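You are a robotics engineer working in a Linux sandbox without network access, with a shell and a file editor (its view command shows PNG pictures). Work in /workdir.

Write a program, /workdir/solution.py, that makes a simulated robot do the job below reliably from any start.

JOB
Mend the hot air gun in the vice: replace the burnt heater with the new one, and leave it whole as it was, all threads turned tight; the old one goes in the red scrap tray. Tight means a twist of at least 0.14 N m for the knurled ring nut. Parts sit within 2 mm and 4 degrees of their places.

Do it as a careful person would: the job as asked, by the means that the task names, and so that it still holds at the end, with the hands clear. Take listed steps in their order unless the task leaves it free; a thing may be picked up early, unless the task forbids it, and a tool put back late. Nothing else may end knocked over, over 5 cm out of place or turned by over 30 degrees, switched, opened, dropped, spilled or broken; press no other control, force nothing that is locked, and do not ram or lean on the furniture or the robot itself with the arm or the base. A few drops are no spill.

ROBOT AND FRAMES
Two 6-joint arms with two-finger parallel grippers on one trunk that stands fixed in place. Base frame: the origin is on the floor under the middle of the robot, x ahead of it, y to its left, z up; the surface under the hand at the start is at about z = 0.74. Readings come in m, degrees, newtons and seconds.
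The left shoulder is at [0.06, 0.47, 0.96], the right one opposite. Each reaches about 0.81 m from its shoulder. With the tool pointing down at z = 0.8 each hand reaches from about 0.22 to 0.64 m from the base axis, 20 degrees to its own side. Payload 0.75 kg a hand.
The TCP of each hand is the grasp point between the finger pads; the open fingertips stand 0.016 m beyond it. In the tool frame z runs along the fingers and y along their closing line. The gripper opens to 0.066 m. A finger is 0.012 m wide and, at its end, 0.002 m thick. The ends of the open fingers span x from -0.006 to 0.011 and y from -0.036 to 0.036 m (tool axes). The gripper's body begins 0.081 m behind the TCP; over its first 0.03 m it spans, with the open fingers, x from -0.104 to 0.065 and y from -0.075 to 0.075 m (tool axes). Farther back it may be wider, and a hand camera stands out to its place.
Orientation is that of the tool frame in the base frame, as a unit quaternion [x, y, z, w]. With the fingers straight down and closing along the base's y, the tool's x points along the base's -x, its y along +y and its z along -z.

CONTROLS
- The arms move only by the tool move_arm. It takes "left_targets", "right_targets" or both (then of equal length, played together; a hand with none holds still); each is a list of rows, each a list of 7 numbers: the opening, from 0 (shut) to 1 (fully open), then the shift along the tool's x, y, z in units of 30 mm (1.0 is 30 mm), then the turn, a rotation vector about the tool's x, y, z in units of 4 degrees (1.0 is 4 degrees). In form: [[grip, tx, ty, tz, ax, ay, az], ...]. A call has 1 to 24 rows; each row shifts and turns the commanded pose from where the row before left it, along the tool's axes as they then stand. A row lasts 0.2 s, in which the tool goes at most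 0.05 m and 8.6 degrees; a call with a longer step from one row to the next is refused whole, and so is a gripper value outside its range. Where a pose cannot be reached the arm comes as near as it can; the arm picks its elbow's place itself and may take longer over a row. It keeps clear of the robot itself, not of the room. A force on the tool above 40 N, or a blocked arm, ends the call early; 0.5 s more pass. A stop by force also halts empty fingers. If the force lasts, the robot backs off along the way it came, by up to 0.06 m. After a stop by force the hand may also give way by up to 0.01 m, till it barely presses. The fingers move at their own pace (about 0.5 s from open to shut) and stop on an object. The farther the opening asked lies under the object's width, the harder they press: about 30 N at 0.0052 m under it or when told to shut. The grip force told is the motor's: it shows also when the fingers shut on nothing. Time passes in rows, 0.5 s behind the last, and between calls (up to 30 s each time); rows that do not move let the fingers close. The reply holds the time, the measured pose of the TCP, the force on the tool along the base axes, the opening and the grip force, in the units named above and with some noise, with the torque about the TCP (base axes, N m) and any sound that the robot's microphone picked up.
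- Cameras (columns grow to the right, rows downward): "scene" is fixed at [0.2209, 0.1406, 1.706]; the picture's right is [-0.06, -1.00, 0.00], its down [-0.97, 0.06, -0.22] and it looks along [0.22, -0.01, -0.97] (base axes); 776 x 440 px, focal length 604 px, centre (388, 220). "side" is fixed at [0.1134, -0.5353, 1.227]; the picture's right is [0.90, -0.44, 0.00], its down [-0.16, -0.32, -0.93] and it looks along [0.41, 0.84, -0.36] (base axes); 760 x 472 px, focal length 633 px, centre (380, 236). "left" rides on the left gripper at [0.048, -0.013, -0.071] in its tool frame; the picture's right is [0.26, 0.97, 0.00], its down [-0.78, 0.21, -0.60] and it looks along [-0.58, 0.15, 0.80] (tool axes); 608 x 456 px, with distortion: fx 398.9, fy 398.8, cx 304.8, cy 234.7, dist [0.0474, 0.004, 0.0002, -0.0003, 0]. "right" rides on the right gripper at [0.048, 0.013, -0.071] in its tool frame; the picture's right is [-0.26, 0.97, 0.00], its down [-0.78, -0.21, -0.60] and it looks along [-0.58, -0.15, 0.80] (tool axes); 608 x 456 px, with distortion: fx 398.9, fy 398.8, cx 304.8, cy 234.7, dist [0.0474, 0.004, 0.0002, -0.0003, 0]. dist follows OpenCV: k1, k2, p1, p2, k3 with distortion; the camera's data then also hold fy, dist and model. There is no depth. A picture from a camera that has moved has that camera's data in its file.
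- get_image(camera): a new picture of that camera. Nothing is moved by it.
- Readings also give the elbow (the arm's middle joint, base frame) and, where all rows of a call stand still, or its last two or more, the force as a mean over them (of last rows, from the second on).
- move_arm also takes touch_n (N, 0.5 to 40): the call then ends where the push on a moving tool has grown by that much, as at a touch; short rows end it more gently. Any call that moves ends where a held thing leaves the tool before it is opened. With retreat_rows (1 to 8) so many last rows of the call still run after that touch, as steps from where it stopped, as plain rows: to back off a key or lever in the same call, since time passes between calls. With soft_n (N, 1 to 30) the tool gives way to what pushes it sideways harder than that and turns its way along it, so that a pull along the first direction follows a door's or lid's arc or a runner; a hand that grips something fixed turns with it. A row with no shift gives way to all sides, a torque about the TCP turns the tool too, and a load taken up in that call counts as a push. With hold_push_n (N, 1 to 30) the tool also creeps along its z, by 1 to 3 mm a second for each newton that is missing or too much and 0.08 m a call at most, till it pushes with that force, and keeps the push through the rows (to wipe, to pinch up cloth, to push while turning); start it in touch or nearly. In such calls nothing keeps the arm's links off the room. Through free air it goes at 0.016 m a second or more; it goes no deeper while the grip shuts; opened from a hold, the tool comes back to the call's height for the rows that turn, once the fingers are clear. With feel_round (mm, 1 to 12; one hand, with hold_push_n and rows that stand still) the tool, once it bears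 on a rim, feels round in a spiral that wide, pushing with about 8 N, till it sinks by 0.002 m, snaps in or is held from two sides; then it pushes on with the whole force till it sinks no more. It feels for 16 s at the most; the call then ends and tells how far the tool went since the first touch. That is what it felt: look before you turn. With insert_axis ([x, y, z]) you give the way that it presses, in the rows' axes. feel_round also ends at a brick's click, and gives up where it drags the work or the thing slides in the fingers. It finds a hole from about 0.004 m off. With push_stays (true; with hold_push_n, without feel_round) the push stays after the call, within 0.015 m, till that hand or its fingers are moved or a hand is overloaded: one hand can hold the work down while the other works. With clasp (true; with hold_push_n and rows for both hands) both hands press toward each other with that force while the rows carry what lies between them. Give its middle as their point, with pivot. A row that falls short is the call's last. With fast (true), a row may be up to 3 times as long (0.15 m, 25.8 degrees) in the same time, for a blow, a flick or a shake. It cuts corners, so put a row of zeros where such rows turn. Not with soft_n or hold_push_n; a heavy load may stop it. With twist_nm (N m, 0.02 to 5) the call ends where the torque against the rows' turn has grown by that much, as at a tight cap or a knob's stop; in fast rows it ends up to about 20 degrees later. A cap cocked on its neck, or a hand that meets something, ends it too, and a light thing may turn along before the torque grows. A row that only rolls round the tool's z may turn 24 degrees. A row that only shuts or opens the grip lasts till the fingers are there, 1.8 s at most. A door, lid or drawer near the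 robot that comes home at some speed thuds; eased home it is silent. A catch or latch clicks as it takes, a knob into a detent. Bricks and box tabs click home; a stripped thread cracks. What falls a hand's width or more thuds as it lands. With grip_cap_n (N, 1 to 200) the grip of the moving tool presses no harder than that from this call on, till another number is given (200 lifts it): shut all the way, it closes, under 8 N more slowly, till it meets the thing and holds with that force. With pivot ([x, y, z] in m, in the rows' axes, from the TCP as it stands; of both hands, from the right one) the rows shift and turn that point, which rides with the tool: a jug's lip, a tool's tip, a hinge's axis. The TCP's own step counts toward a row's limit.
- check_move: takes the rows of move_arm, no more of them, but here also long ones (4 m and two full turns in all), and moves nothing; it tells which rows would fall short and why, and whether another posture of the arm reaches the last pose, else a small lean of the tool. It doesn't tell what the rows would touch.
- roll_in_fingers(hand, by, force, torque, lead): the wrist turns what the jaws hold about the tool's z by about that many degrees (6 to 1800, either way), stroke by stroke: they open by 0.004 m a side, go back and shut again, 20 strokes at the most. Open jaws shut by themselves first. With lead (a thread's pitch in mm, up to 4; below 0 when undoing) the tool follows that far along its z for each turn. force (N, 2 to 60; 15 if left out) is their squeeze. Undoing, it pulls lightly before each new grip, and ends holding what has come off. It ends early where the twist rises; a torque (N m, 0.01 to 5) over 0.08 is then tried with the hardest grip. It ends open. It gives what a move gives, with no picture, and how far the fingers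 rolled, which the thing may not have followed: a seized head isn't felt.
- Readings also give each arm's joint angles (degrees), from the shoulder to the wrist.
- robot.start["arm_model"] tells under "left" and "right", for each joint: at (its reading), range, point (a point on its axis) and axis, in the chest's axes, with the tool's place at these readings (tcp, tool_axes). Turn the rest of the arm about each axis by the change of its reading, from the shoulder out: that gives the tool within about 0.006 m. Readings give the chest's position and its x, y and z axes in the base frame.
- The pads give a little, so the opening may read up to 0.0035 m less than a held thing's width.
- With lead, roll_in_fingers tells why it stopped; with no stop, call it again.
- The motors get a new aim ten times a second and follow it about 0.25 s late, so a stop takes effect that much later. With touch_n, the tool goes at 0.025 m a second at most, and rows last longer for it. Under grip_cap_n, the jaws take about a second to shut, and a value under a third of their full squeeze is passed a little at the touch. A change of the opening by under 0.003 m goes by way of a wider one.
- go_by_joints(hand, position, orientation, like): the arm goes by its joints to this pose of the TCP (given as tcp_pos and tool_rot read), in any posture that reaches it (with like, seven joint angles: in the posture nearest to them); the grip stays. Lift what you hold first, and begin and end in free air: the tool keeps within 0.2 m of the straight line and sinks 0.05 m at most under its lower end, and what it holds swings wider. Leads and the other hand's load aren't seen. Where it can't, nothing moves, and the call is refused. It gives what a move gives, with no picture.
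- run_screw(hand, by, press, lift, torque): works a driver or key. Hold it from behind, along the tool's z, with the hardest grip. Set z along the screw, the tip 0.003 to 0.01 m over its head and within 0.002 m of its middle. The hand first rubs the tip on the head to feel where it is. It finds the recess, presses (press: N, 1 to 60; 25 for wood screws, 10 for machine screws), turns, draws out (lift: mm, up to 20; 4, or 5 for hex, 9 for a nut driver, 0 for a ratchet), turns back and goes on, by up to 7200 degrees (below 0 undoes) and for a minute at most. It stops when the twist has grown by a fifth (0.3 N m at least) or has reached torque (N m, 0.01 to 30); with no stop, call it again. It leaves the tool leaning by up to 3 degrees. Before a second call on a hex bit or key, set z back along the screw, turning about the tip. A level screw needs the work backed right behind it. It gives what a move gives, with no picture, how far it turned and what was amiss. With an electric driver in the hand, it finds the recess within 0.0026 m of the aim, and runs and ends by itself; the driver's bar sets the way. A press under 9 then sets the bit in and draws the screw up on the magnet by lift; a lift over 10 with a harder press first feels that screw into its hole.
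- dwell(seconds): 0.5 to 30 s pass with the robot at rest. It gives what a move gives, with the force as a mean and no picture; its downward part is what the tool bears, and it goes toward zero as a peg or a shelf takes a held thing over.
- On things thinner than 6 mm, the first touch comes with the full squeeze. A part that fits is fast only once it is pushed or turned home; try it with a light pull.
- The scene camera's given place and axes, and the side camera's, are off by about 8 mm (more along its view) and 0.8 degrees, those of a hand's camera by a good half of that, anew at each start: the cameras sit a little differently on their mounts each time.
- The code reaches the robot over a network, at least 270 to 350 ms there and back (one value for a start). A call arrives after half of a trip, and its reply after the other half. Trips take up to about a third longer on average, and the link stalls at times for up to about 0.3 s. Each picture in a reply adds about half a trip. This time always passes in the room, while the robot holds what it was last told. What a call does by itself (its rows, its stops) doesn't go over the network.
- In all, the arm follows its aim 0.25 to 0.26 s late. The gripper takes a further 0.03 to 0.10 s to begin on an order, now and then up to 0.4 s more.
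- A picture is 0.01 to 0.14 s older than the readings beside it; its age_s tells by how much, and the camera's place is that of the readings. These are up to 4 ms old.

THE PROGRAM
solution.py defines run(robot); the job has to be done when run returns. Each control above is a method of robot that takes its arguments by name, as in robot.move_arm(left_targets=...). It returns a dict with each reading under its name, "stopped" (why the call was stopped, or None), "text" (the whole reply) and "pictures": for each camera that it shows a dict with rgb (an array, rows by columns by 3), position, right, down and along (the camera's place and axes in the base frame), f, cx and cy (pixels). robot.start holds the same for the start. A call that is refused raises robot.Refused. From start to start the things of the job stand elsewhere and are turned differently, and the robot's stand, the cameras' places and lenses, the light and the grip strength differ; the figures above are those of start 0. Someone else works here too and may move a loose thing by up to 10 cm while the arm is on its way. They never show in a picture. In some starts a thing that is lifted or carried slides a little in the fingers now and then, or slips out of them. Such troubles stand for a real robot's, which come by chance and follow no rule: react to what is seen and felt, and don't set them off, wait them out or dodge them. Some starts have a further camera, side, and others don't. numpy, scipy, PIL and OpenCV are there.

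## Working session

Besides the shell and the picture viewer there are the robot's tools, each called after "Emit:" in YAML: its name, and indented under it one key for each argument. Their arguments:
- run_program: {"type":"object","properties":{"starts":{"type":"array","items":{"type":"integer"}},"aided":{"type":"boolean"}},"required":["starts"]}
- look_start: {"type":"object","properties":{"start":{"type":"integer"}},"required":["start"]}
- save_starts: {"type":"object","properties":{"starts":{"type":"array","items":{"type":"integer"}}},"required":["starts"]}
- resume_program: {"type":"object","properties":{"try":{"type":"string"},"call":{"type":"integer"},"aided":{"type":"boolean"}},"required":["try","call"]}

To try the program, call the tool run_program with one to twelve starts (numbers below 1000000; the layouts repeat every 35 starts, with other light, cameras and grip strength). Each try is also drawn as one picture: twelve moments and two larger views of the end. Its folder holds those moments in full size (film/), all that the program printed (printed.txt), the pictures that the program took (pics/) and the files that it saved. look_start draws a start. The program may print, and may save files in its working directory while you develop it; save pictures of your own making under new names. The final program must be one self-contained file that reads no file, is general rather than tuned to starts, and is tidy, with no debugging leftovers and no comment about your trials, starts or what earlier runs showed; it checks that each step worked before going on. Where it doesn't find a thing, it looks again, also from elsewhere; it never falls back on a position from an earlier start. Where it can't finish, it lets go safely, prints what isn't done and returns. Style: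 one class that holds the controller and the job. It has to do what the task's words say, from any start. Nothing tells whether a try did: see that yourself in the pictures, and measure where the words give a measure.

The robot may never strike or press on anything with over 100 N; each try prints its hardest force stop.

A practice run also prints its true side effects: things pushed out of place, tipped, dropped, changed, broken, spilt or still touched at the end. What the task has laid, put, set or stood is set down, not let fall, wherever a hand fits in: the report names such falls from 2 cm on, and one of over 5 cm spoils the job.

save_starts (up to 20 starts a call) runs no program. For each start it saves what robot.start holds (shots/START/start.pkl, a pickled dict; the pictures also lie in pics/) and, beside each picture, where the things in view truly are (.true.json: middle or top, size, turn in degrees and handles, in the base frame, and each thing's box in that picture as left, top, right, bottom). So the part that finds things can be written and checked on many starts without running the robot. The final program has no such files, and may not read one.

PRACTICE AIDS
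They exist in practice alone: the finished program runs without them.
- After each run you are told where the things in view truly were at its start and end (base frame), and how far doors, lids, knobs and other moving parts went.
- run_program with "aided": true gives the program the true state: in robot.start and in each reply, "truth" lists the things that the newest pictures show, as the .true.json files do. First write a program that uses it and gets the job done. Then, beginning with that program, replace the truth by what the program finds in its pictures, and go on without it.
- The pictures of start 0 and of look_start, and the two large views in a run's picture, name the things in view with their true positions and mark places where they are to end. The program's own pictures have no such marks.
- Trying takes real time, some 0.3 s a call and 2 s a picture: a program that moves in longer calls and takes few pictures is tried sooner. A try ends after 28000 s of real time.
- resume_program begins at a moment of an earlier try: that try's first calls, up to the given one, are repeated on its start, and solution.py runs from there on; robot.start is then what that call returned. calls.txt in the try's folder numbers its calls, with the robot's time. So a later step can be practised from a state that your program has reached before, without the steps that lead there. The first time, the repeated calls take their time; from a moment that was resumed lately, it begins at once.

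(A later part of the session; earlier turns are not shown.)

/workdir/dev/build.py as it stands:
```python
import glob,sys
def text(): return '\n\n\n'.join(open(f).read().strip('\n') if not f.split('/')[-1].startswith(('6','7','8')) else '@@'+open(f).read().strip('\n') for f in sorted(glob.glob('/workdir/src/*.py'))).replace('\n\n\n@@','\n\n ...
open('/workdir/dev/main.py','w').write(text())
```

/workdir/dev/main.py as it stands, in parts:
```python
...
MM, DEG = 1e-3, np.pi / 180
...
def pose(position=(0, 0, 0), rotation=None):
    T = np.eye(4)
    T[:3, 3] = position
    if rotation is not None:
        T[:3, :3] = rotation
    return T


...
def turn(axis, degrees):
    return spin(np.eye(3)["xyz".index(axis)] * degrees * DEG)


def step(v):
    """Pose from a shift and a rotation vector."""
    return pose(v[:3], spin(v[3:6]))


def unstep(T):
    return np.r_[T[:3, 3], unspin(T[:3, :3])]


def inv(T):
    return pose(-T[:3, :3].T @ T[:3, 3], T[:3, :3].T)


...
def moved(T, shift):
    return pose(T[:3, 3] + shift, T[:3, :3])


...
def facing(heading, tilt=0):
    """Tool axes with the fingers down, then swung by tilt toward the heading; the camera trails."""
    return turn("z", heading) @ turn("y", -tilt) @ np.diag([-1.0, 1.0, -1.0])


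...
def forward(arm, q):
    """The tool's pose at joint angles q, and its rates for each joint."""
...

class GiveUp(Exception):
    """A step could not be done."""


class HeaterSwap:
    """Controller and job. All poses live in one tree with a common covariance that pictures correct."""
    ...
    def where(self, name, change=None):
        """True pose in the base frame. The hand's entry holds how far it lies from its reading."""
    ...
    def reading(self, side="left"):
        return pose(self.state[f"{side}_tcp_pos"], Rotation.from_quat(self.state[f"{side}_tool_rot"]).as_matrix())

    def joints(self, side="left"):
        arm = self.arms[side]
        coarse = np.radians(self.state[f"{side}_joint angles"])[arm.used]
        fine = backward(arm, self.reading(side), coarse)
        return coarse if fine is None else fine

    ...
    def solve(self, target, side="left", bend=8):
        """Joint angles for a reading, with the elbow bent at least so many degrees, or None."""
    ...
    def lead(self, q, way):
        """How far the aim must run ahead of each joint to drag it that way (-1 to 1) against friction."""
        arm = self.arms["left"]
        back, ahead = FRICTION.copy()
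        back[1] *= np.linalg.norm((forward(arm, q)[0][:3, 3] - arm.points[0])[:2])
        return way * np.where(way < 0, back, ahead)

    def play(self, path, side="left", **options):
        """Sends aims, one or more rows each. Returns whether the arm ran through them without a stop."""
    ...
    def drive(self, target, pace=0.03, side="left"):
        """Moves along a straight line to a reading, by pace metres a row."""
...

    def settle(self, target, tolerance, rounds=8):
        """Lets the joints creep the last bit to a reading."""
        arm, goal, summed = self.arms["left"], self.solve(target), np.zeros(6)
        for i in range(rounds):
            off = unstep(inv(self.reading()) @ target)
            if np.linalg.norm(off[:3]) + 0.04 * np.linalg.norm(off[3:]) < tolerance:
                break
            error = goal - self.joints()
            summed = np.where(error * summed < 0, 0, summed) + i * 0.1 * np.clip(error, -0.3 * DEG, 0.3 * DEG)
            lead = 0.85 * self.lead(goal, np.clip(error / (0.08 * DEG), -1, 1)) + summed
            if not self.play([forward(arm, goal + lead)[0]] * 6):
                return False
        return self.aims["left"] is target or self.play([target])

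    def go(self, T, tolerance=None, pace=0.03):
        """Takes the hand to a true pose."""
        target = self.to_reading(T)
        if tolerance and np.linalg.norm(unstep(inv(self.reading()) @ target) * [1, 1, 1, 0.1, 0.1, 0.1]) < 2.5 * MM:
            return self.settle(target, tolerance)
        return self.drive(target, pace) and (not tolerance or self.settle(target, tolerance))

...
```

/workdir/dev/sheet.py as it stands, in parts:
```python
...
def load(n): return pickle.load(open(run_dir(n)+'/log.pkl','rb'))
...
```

Emit:
run_program:
  starts: [4,8]
  aided: true

```text
start 4: the program ran to its end; ended at 382 s after 193 calls; force stops 0; side effects: none; picture: runs/015_start4/film.png
truly, at the start (base frame, m): steel heater tube middle [0.405, 0.155, 0.891], turned -90.0 degrees; new heater middle [0.382, 0.01, 0.782], turned -124.0 degrees; knurled ring nut middle [0.405, 0.155, 0.85], turned -90.0 degrees; scrap top [0.415, 0.325, 0.744], turned -87.0 degrees; heater stand middle [0.382, 0.01, 0.753], turned -124.0 degrees; earpiece middle [0.323, -0.113, 0.754], turned -95.0 degrees; wide camera middle [0.383, -0.113, 0.755], turned -98.0 degrees; main camera middle [0.323, -0.175, 0.755], turned -84.0 degrees; red scrap tray middle [0.415, 0.325, 0.754], turned -87.0 degrees; main board middle [0.383, -0.171, 0.754], turned -87.0 degrees; small parts board middle [0.395, -0.175, 0.746], turned -90.0 degrees; main board cover middle [0.455, -0.145, 0.752], turned -93.0 degrees; front camera middle [0.323, -0.233, 0.754], turned -86.0 degrees; copper shield can middle [0.383, -0.233, 0.752], turned -94.0 degrees; hot air gun leaflet middle [0.633, 0.046, 0.873], turned -94.0 degrees
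truly, at the end (base frame, m): steel heater tube middle [0.405, 0.155, 0.891], turned -90.0 degrees; new heater middle [0.382, 0.01, 0.782], turned -124.0 degrees; knurled ring nut middle [0.405, 0.155, 0.85], turned -90.0 degrees; scrap top [0.415, 0.325, 0.744], turned -87.0 degrees; red scrap tray middle [0.415, 0.325, 0.754], turned -87.0 degrees; heater stand middle [0.382, 0.01, 0.753], turned -124.0 degrees; front camera middle [0.323, -0.233, 0.754], turned -86.0 degrees; empty phone frame middle [0.415, -0.4, 0.754], turned -90.0 degrees; copper shield can middle [0.383, -0.233, 0.752], turned -94.0 degrees; hot air gun leaflet middle [0.633, 0.046, 0.873], turned -94.0 degrees; main camera middle [0.323, -0.175, 0.755], turned -84.0 degrees; main board middle [0.383, -0.171, 0.754], turned -87.0 degrees; vibration motor middle [0.455, -0.225, 0.754], turned -90.0 degrees; small parts board middle [0.395, -0.175, 0.746], turned -90.0 degrees; earpiece middle [0.323, -0.113, 0.754], turned -95.0 degrees; wide camera middle [0.383, -0.113, 0.755], turned -98.0 degrees

start 8: the program ran to its end; ended at 350 s after 183 calls; force stops 0; side effects: none; picture: runs/015_start8/film.png
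truly, at the start (base frame, m): steel heater tube middle [0.455, 0.105, 0.891], turned -90.0 degrees; new heater middle [0.354, -0.021, 0.782], turned -90.0 degrees; knurled ring nut middle [0.455, 0.105, 0.85], turned -90.0 degrees; scrap top [0.465, 0.275, 0.744], turned -87.0 degrees; heater stand middle [0.354, -0.021, 0.753], turned -90.0 degrees; earpiece middle [0.373, -0.163, 0.754], turned -95.0 degrees; wide camera middle [0.433, -0.163, 0.755], turned -98.0 degrees; main camera middle [0.373, -0.225, 0.755], turned -84.0 degrees; main board middle [0.433, -0.221, 0.754], turned -87.0 degrees; red scrap tray middle [0.465, 0.275, 0.754], turned -87.0 degrees; small parts board middle [0.445, -0.225, 0.746], turned -90.0 degrees; front camera middle [0.373, -0.283, 0.754], turned -86.0 degrees; main board cover middle [0.505, -0.195, 0.752], turned -93.0 degrees
truly, at the end (base frame, m): steel heater tube middle [0.455, 0.105, 0.891], turned -90.0 degrees; new heater middle [0.354, -0.021, 0.782], turned -90.0 degrees; knurled ring nut middle [0.455, 0.105, 0.85], turned -90.0 degrees; scrap top [0.465, 0.275, 0.744], turned -87.0 degrees; red scrap tray middle [0.465, 0.275, 0.754], turned -87.0 degrees; front camera middle [0.373, -0.283, 0.754], turned -86.0 degrees; heater stand middle [0.354, -0.021, 0.753], turned -90.0 degrees; main camera middle [0.373, -0.225, 0.755], turned -84.0 degrees; copper shield can middle [0.433, -0.283, 0.752], turned -94.0 degrees; main board middle [0.433, -0.221, 0.754], turned -87.0 degrees; earpiece middle [0.373, -0.163, 0.754], turned -95.0 degrees; empty phone frame middle [0.465, -0.45, 0.754], turned -90.0 degrees; small parts board middle [0.445, -0.225, 0.746], turned -90.0 degrees; hot air gun leaflet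 middle [0.717, 0.118, 0.873], turned -83.0 degrees; vibration motor middle [0.505, -0.275, 0.754], turned -90.0 degrees; wide camera middle [0.433, -0.163, 0.755], turned -98.0 degrees
```

```bash
cd /workdir; cat runs/015*/out.txt | tr -s ' '
```

```text
0 [-0.7 0. -2.4 -0. -0.1 -0.2] [2.9 0.3 1.5 0. 0.5 0.3] 29
10 [-1. 0.8 2.2 -0.2 0.3 0.3] [-0. 0.1 -0.1 -0. -0.1 -0.1] 11
10 [ 0.3 -0.9 -0.4 0. -0.4 -0.1] [ 1.5 1. -0.5 -0.5 0.5 0.1] 28
[-0.6 -0.2 0.4 0. -0.4 0.1] 26
[ 1. 0.4 -0.3 -0.4 0.3 -0.1] 26
0 [-2.2 -3.2 0.2 0.3 0.2 0.1] [ 0.4 -1.1 -0.4 0.2 0.1 -0.1] 29
10 [ 1. -1.4 0.6 0.3 0.4 -0.1] [-0.2 0. 0.2 -0.1 0. 0.1] 15
10 [ 1.5 -1.3 1.9 0.3 0.4 0.1] [ 2.9 -0.7 1. 0.3 0.8 -0.1] 28
[-1.3 -1.1 -0.3 0.5 0.1 0.1] 26
[ 0.4 -0.2 0.3 0.1 0.1 -0.2] 26
0 [-1.2 -1.9 -2.6 -0.1 -0.4 0.1] [ 2.3 -0. 0.3 0.3 0.4 -0. ] 29
10 [-1.1 -0.9 -1.5 -0.1 -0.1 0.1] [ 1.5 1.1 0.2 0. 0.3 -0.2] 28
10 [-0.4 0.2 -3.3 -0.1 -0. 0.3] [-1. 0. -0.8 -0.1 -0. 0.6] 28
[ 0.2 0.7 0.2 -0.3 0. -0. ] 11
[ 0.9 -0.1 -0.8 -0. 0.6 0.1] 26
0 [ 1.3 -1. 0.1 0.1 0.1 -0.2] [ 0.9 -1.1 0.3 0.2 0.2 0.2] 28
10 [ 0.4 -0.1 0.3 0. 0.1 0.3] [-1. -0.8 -0.6 0.2 -0.1 -0.2] 27
10 [ 0.6 0.1 -0.9 0.1 -0.3 0.3] [ 0.7 -0. -0. 0. 0. 0. ] 9
[-0.2 -0.1 -0.2 0. 0. 0.2] 9
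[ 0.7 0.4 -0.2 0.3 0.3 0.1] 25
0 [ 0.9 -1.6 1.2 0.2 0.3 0.2] [-0.5 -1.1 1.9 0.4 0.1 -0.1] 28
10 [ 0.2 -0.5 2.7 0.4 0.3 -0.2] [ 2.5 -1.5 2.6 0.3 0.5 0.1] 27
10 [ 0.5 -1.5 2.8 0.5 0.4 -0.2] [ 0.5 -2.7 -1.3 0.3 0.3 0.1] 27
[-0.4 -2.2 0.3 0.6 -0.1 -0.2] 25
[ 2. -1.9 3.6 0.6 0.4 -0.1] 25
0 [-0.8 -1.7 -1. 0.1 -0.3 -0.1] [ 0.8 -1.1 1.4 0.1 -0.3 0.3] 28
10 [-0.1 -1. -0.8 0.2 -0.1 0. ] [-0.1 -0.3 -0.2 0. -0. -0.1] 13
10 [-0.8 -0.8 -0.8 0.1 -0. 0.3] [-1.9 -0.1 -0.3 -0.1 -0.3 0.1] 27
[-0.2 -0.1 -0. 0.1 -0. 0.1] 25
[ 0.2 -0.3 0. -0. -0. -0.3] 11
```

```bash
cd /workdir; cat > solution.py <<'E'
import sys; sys.path.insert(0,'/workdir/dev')
from main import *
import pickle
def run(robot):
    k=HeaterSwap(robot); rng=np.random.default_rng(0); A=k.arms['left']; res=[]
    for c,h,t in (([0.36,0.25,0.90],-30,0),([0.56,0.33,0.90],-15,0)):
        T=pose(c,facing(h,t)); k.drive(T); q1=k.solve(T); out=[]
        for m in range(80):
            q0=k.joints(); sg=np.where(rng.uniform(-.5,.5,6)*DEG+q1-q0>0,1,-1)
            kick=k.lead(q0,sg)*rng.uniform(0.2,1.5,6)*[1.3,.8,1,1,1,1]
            k.play([forward(A,q0+kick)[0]]*8)
            out.append((q0,kick,k.joints()))
        res.append(out)
    pickle.dump(res,open('id.pkl','wb'))
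E
cat > /tmp/a.py <<'E'
import pickle,numpy as np,cv2,glob,sys
R=pickle.load(open(glob.glob(f'runs/{sys.argv[1]}_*/id.pkl')[0],'rb'))
W=np.full((len(R)*400,6*260,3),255,np.uint8)
for r,o in enumerate(R):
    o=np.array(o); k=np.degrees(o[:,1]); d=np.degrees(o[:,2]-o[:,0])
    for j in range(6):
        s=120/np.abs(k[:,j]).max()
        cv2.line(W,(j*260+5,r*400+200),(j*260+255,r*400+200),(200,200,200)); cv2.line(W,(j*260+130,r*400+5),(j*260+130,r*400+395),(200,200,200))
        cv2.putText(W,f'x+-{120/s:.2f} y+-0.5',(j*260+5,r*400+15),0,.45,(0,0,0))
        for i,(a,b) in enumerate(zip(k[:,j],d[:,j])): cv2.circle(W,(int(j*260+130+a*s),int(r*400+200-np.clip(b,-.48,.48)*400)),2,(0,0,255) if a*k[i-1,j]>0 else (255,0,0),-1)
cv2.imwrite('pics/z.png',W)
E
```

```text
(no output)
```

Emit:
run_program:
  starts: [0]
  aided: true

```text
start 0: the program ran to its end; ended at 395 s after 162 calls; force stops 0; side effects: none; picture: runs/016_start0/film.png
truly, at the start (base frame, m): steel heater tube middle [0.455, 0.105, 0.891], turned -90.0 degrees; new heater middle [0.421, -0.043, 0.782], turned -74.0 degrees; knurled ring nut middle [0.455, 0.105, 0.85], turned -90.0 degrees; scrap top [0.465, 0.275, 0.744], turned -87.0 degrees; earpiece middle [0.373, -0.163, 0.754], turned -95.0 degrees; heater stand middle [0.421, -0.043, 0.753], turned -74.0 degrees; red scrap tray middle [0.465, 0.275, 0.754], turned -87.0 degrees; wide camera middle [0.433, -0.163, 0.755], turned -98.0 degrees; main camera middle [0.373, -0.225, 0.755], turned -84.0 degrees; main board middle [0.433, -0.221, 0.754], turned -87.0 degrees; front camera middle [0.373, -0.283, 0.754], turned -86.0 degrees; small parts board middle [0.445, -0.225, 0.746], turned -90.0 degrees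; main board cover middle [0.505, -0.195, 0.752], turned -93.0 degrees; copper shield can middle [0.433, -0.283, 0.752], turned -94.0 degrees; vibration motor middle [0.505, -0.275, 0.754], turned -90.0 degrees
truly, at the end (base frame, m): steel heater tube middle [0.455, 0.105, 0.891], turned -90.0 degrees; new heater middle [0.421, -0.043, 0.782], turned -74.0 degrees; knurled ring nut middle [0.455, 0.105, 0.85], turned -90.0 degrees; scrap top [0.465, 0.275, 0.744], turned -87.0 degrees; red scrap tray middle [0.465, 0.275, 0.754], turned -87.0 degrees; hot air gun leaflet middle [0.703, 0.036, 0.873], turned -101.0 degrees; earpiece middle [0.373, -0.163, 0.754], turned -95.0 degrees; heater stand middle [0.421, -0.043, 0.753], turned -74.0 degrees; wide camera middle [0.433, -0.163, 0.755], turned -98.0 degrees; main camera middle [0.373, -0.225, 0.755], turned -84.0 degrees; main board middle [0.433, -0.221, 0.754], turned -87.0 degrees; front camera middle [0.373, -0.283, 0.754], turned -86.0 degrees; small parts board middle [0.445, -0.225, 0.746], turned -90.0 degrees; main board cover middle [0.505, -0.195, 0.752], turned -93.0 degrees; copper shield can middle [0.433, -0.283, 0.752], turned -94.0 degrees; vibration motor middle [0.505, -0.275, 0.754], turned -90.0 degrees
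```

```bash
cd /workdir; python3 /tmp/a.py 016
```

```text
(no output)
```

View /workdir/pics/z.png

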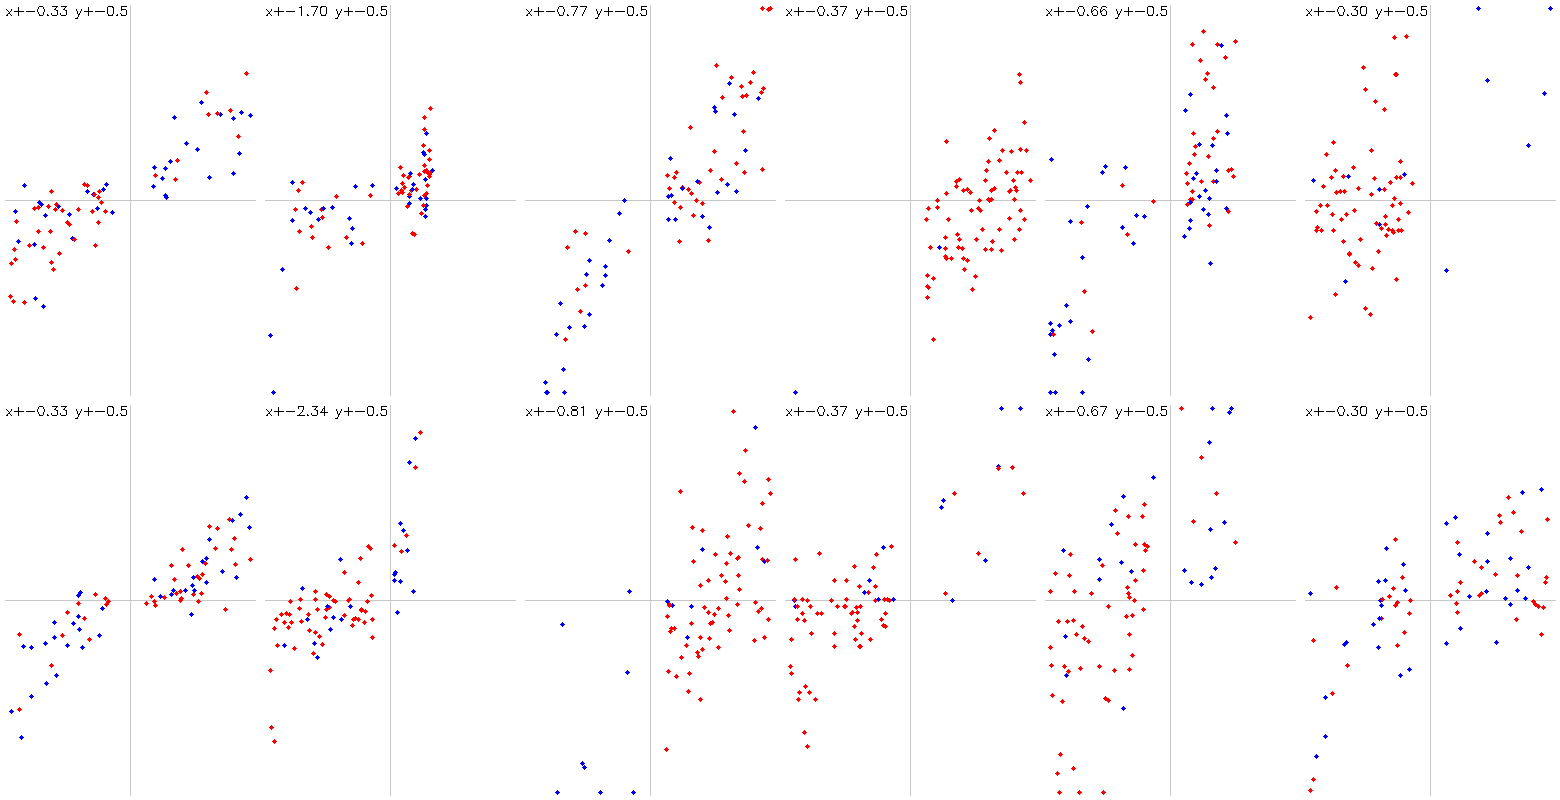

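```bash
cd /workdir; python3 - <<'E'
s=open('/workdir/src/70_move.py').read()
a=s.index('    def settle('); b=s.index('    def go(')
s=s[:a]+'''    def settle(self, target, tolerance, rounds=10):
        """Lets the first three joints creep the last bit to a reading, pushed too gently to break loose."""
        arm, goal, summed = self.arms["left"], self.solve(target), np.zeros(6)
        for i in range(rounds + 1):
            q, off = self.joints(), target[:3, 3] - self.reading()[:3, 3]
            rest = np.r_[q[:3], goal[3:]] + summed
            if np.linalg.norm(off) < tolerance or i == rounds:
                return i == 0 or self.play([forward(arm, rest)[0]])
            error = np.r_[np.linalg.lstsq(forward(arm, q)[1][:3, :3], off, rcond=0.05)[0], 0, 0, 0]
            lead = self.lead(q, np.clip(error / (0.04 * DEG), -1, 1))
            summed += min(i, 1) * 0.2 * np.clip(error, -0.2 * DEG, 0.2 * DEG)
            push = np.where(abs(error) > 0.3 * DEG, error + 0.7 * lead, CREEP * lead)
            if not self.play([forward(arm, rest + push)[0]] * 12):
                return False

'''+s[b:]
open('/workdir/src/70_move.py','w').write(s)
s=open('/workdir/src/50_class.py').read()
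s=s.replace('''

class GiveUp''','''CREEP = np.array([0.9, 0.75, 0.5, 0, 0, 0])


class GiveUp''').replace("]])\nCREEP","]])\nCREEP")
open('/workdir/src/50_class.py','w').write(s)
E
python3 dev/build.py; grep -n -B2 -A2 "^CREEP" dev/main.py
cat > solution.py <<'E'
import sys; sys.path.insert(0,'/workdir/dev')
from main import *
import pickle
class D(HeaterSwap):
    def play(s,*a,**k):
        r=super().play(*a,**k)
        if getattr(s,'T',None) is not None: s.o.append(s.R.T@(s.reading()[:3,3]-s.T[:3,3])*1000)
        return r
def run(robot):
    k=D(robot); rng=np.random.default_rng(0); res=[]
    for c,h,t in (([0.36,0.25,0.90],-30,0),([0.56,0.33,0.89],-15,15)):
        for m,sc in enumerate((0,10,10,1.5,1)):
            T=pose(c+rng.uniform(-1,1,3)*sc*MM,facing(h,t)); k.T=T; k.o=[]; k.R=turn('z',h)
            if sc>2 or sc==0: k.drive(T)
            k.settle(T,0.00025,10); k.play([k.aims['left']]*12); res.append(k.o)
    pickle.dump(res,open('id.pkl','wb'))
E
cat > /tmp/a.py <<'E'
import pickle,numpy as np,cv2,glob,sys
fs=sorted(glob.glob(f'runs/{sys.argv[1]}_*/id.pkl'))
W=np.full((len(fs)*300,1500,3),255,np.uint8)
for r,f in enumerate(fs):
    for v in (-1,0,1): cv2.line(W,(0,r*300+150+v*40),(1500,r*300+150+v*40),(200,200,200))
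    for i,o in enumerate(pickle.load(open(f,'rb'))):
        o=np.array(o)
        for j,c in enumerate(((0,0,255),(0,160,0),(255,0,0))): cv2.polylines(W,[np.c_[i*150+5+np.arange(len(o))*11,r*300+150-o[:,j]*40].astype(np.int32)],False,c)
cv2.imwrite('pics/z.png',W)
E
```

```text
361-WORK_AREA = ((0.22, 0.64), (-0.22, 0.52))
362-FRICTION = np.radians([[0.17, 3.9, 0.45, 0.25, 0.45, 0.2], [0.17, 0.5, 0.55, 0.25, 0.25, 0.2]])
363:CREEP = np.array([0.9, 0.75, 0.5, 0, 0, 0])
364-
365-
```

Emit:
run_program:
  starts: [0]
  aided: true

```text
start 0: the program ran to its end; ended at 325 s after 109 calls; force stops 0; side effects: none; picture: runs/017_start0/film.png
truly, at the start (base frame, m): steel heater tube middle [0.455, 0.105, 0.891], turned -90.0 degrees; new heater middle [0.421, -0.043, 0.782], turned -74.0 degrees; knurled ring nut middle [0.455, 0.105, 0.85], turned -90.0 degrees; scrap top [0.465, 0.275, 0.744], turned -87.0 degrees; earpiece middle [0.373, -0.163, 0.754], turned -95.0 degrees; heater stand middle [0.421, -0.043, 0.753], turned -74.0 degrees; red scrap tray middle [0.465, 0.275, 0.754], turned -87.0 degrees; wide camera middle [0.433, -0.163, 0.755], turned -98.0 degrees; main camera middle [0.373, -0.225, 0.755], turned -84.0 degrees; main board middle [0.433, -0.221, 0.754], turned -87.0 degrees; front camera middle [0.373, -0.283, 0.754], turned -86.0 degrees; small parts board middle [0.445, -0.225, 0.746], turned -90.0 degrees; main board cover middle [0.505, -0.195, 0.752], turned -93.0 degrees; copper shield can middle [0.433, -0.283, 0.752], turned -94.0 degrees; vibration motor middle [0.505, -0.275, 0.754], turned -90.0 degrees
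truly, at the end (base frame, m): steel heater tube middle [0.455, 0.105, 0.891], turned -90.0 degrees; new heater middle [0.421, -0.043, 0.782], turned -74.0 degrees; knurled ring nut middle [0.455, 0.105, 0.85], turned -90.0 degrees; scrap top [0.465, 0.275, 0.744], turned -87.0 degrees; red scrap tray middle [0.465, 0.275, 0.754], turned -87.0 degrees; hot air gun leaflet middle [0.703, 0.036, 0.873], turned -101.0 degrees; earpiece middle [0.373, -0.163, 0.754], turned -95.0 degrees; heater stand middle [0.421, -0.043, 0.753], turned -74.0 degrees; wide camera middle [0.433, -0.163, 0.755], turned -98.0 degrees; main camera middle [0.373, -0.225, 0.755], turned -84.0 degrees; main board middle [0.433, -0.221, 0.754], turned -87.0 degrees; front camera middle [0.373, -0.283, 0.754], turned -86.0 degrees; small parts board middle [0.445, -0.225, 0.746], turned -90.0 degrees; main board cover middle [0.505, -0.195, 0.752], turned -93.0 degrees; copper shield can middle [0.433, -0.283, 0.752], turned -94.0 degrees; vibration motor middle [0.505, -0.275, 0.754], turned -90.0 degrees
```

```bash
cd /workdir; python3 /tmp/a.py 017
```

```text
(no output)
```

View /workdir/pics/z.png

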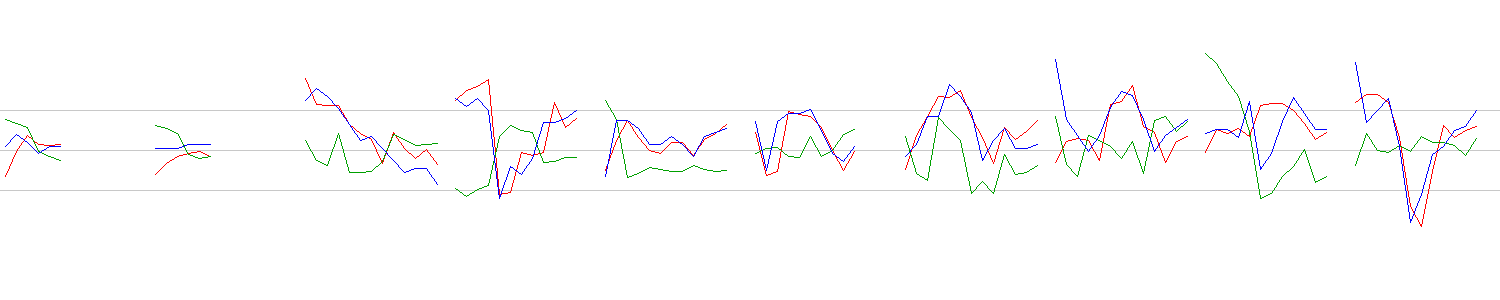

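```bash
cd /workdir; python3 - <<'E'
s=open('/workdir/src/70_move.py').read()
a=s.index('    def settle('); b=s.index('    def go(')
s=s[:a]+'''    def settle(self, target, tolerance, rounds=10):
        """Lets the arm creep the last bit to a reading, led too gently for its joints to break loose."""
        summed = np.zeros(3)
        for i in range(rounds):
            off = target[:3, 3] - self.reading()[:3, 3]
            if np.linalg.norm(off) < tolerance:
                break
            summed += min(i, 1) * 0.2 * np.clip(off, -1.5 * MM, 1.5 * MM)
            aim = moved(target, summed + np.clip(off, -CREEP, CREEP))
            change = unstep(inv(self.aims["left"]) @ aim)
            if not self.play([self.aims["left"] @ step(change * min(k / 4, 1)) for k in range(1, 16)]):
                return False
        return True

'''+s[b:]
open('/workdir/src/70_move.py','w').write(s)
s=open('/workdir/src/50_class.py').read()
s=s.replace('np.array([0.9, 0.75, 0.5, 0, 0, 0])','np.array([0.5, 0.5, 1.5]) * MM')
open('/workdir/src/50_class.py','w').write(s)
E
python3 dev/build.py
```

```text
(no output)
```

Emit:
run_program:
  starts: [0]
  aided: true

```text
start 0: the program ran to its end; ended at 429 s after 116 calls; force stops 0; side effects: none; picture: runs/018_start0/film.png
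truly, at the start (base frame, m): steel heater tube middle [0.455, 0.105, 0.891], turned -90.0 degrees; new heater middle [0.421, -0.043, 0.782], turned -74.0 degrees; knurled ring nut middle [0.455, 0.105, 0.85], turned -90.0 degrees; scrap top [0.465, 0.275, 0.744], turned -87.0 degrees; earpiece middle [0.373, -0.163, 0.754], turned -95.0 degrees; heater stand middle [0.421, -0.043, 0.753], turned -74.0 degrees; red scrap tray middle [0.465, 0.275, 0.754], turned -87.0 degrees; wide camera middle [0.433, -0.163, 0.755], turned -98.0 degrees; main camera middle [0.373, -0.225, 0.755], turned -84.0 degrees; main board middle [0.433, -0.221, 0.754], turned -87.0 degrees; front camera middle [0.373, -0.283, 0.754], turned -86.0 degrees; small parts board middle [0.445, -0.225, 0.746], turned -90.0 degrees; main board cover middle [0.505, -0.195, 0.752], turned -93.0 degrees; copper shield can middle [0.433, -0.283, 0.752], turned -94.0 degrees; vibration motor middle [0.505, -0.275, 0.754], turned -90.0 degrees
truly, at the end (base frame, m): steel heater tube middle [0.455, 0.105, 0.891], turned -90.0 degrees; new heater middle [0.421, -0.043, 0.782], turned -74.0 degrees; knurled ring nut middle [0.455, 0.105, 0.85], turned -90.0 degrees; scrap top [0.465, 0.275, 0.744], turned -87.0 degrees; red scrap tray middle [0.465, 0.275, 0.754], turned -87.0 degrees; hot air gun leaflet middle [0.703, 0.036, 0.873], turned -101.0 degrees; earpiece middle [0.373, -0.163, 0.754], turned -95.0 degrees; heater stand middle [0.421, -0.043, 0.753], turned -74.0 degrees; wide camera middle [0.433, -0.163, 0.755], turned -98.0 degrees; main camera middle [0.373, -0.225, 0.755], turned -84.0 degrees; main board middle [0.433, -0.221, 0.754], turned -87.0 degrees; front camera middle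 [0.373, -0.283, 0.754], turned -86.0 degrees; small parts board middle [0.445, -0.225, 0.746], turned -90.0 degrees; main board cover middle [0.505, -0.195, 0.752], turned -93.0 degrees; copper shield can middle [0.433, -0.283, 0.752], turned -94.0 degrees; vibration motor middle [0.505, -0.275, 0.754], turned -90.0 degrees
```

```bash
cd /workdir; python3 /tmp/a.py 018
```

```text
(no output)
```

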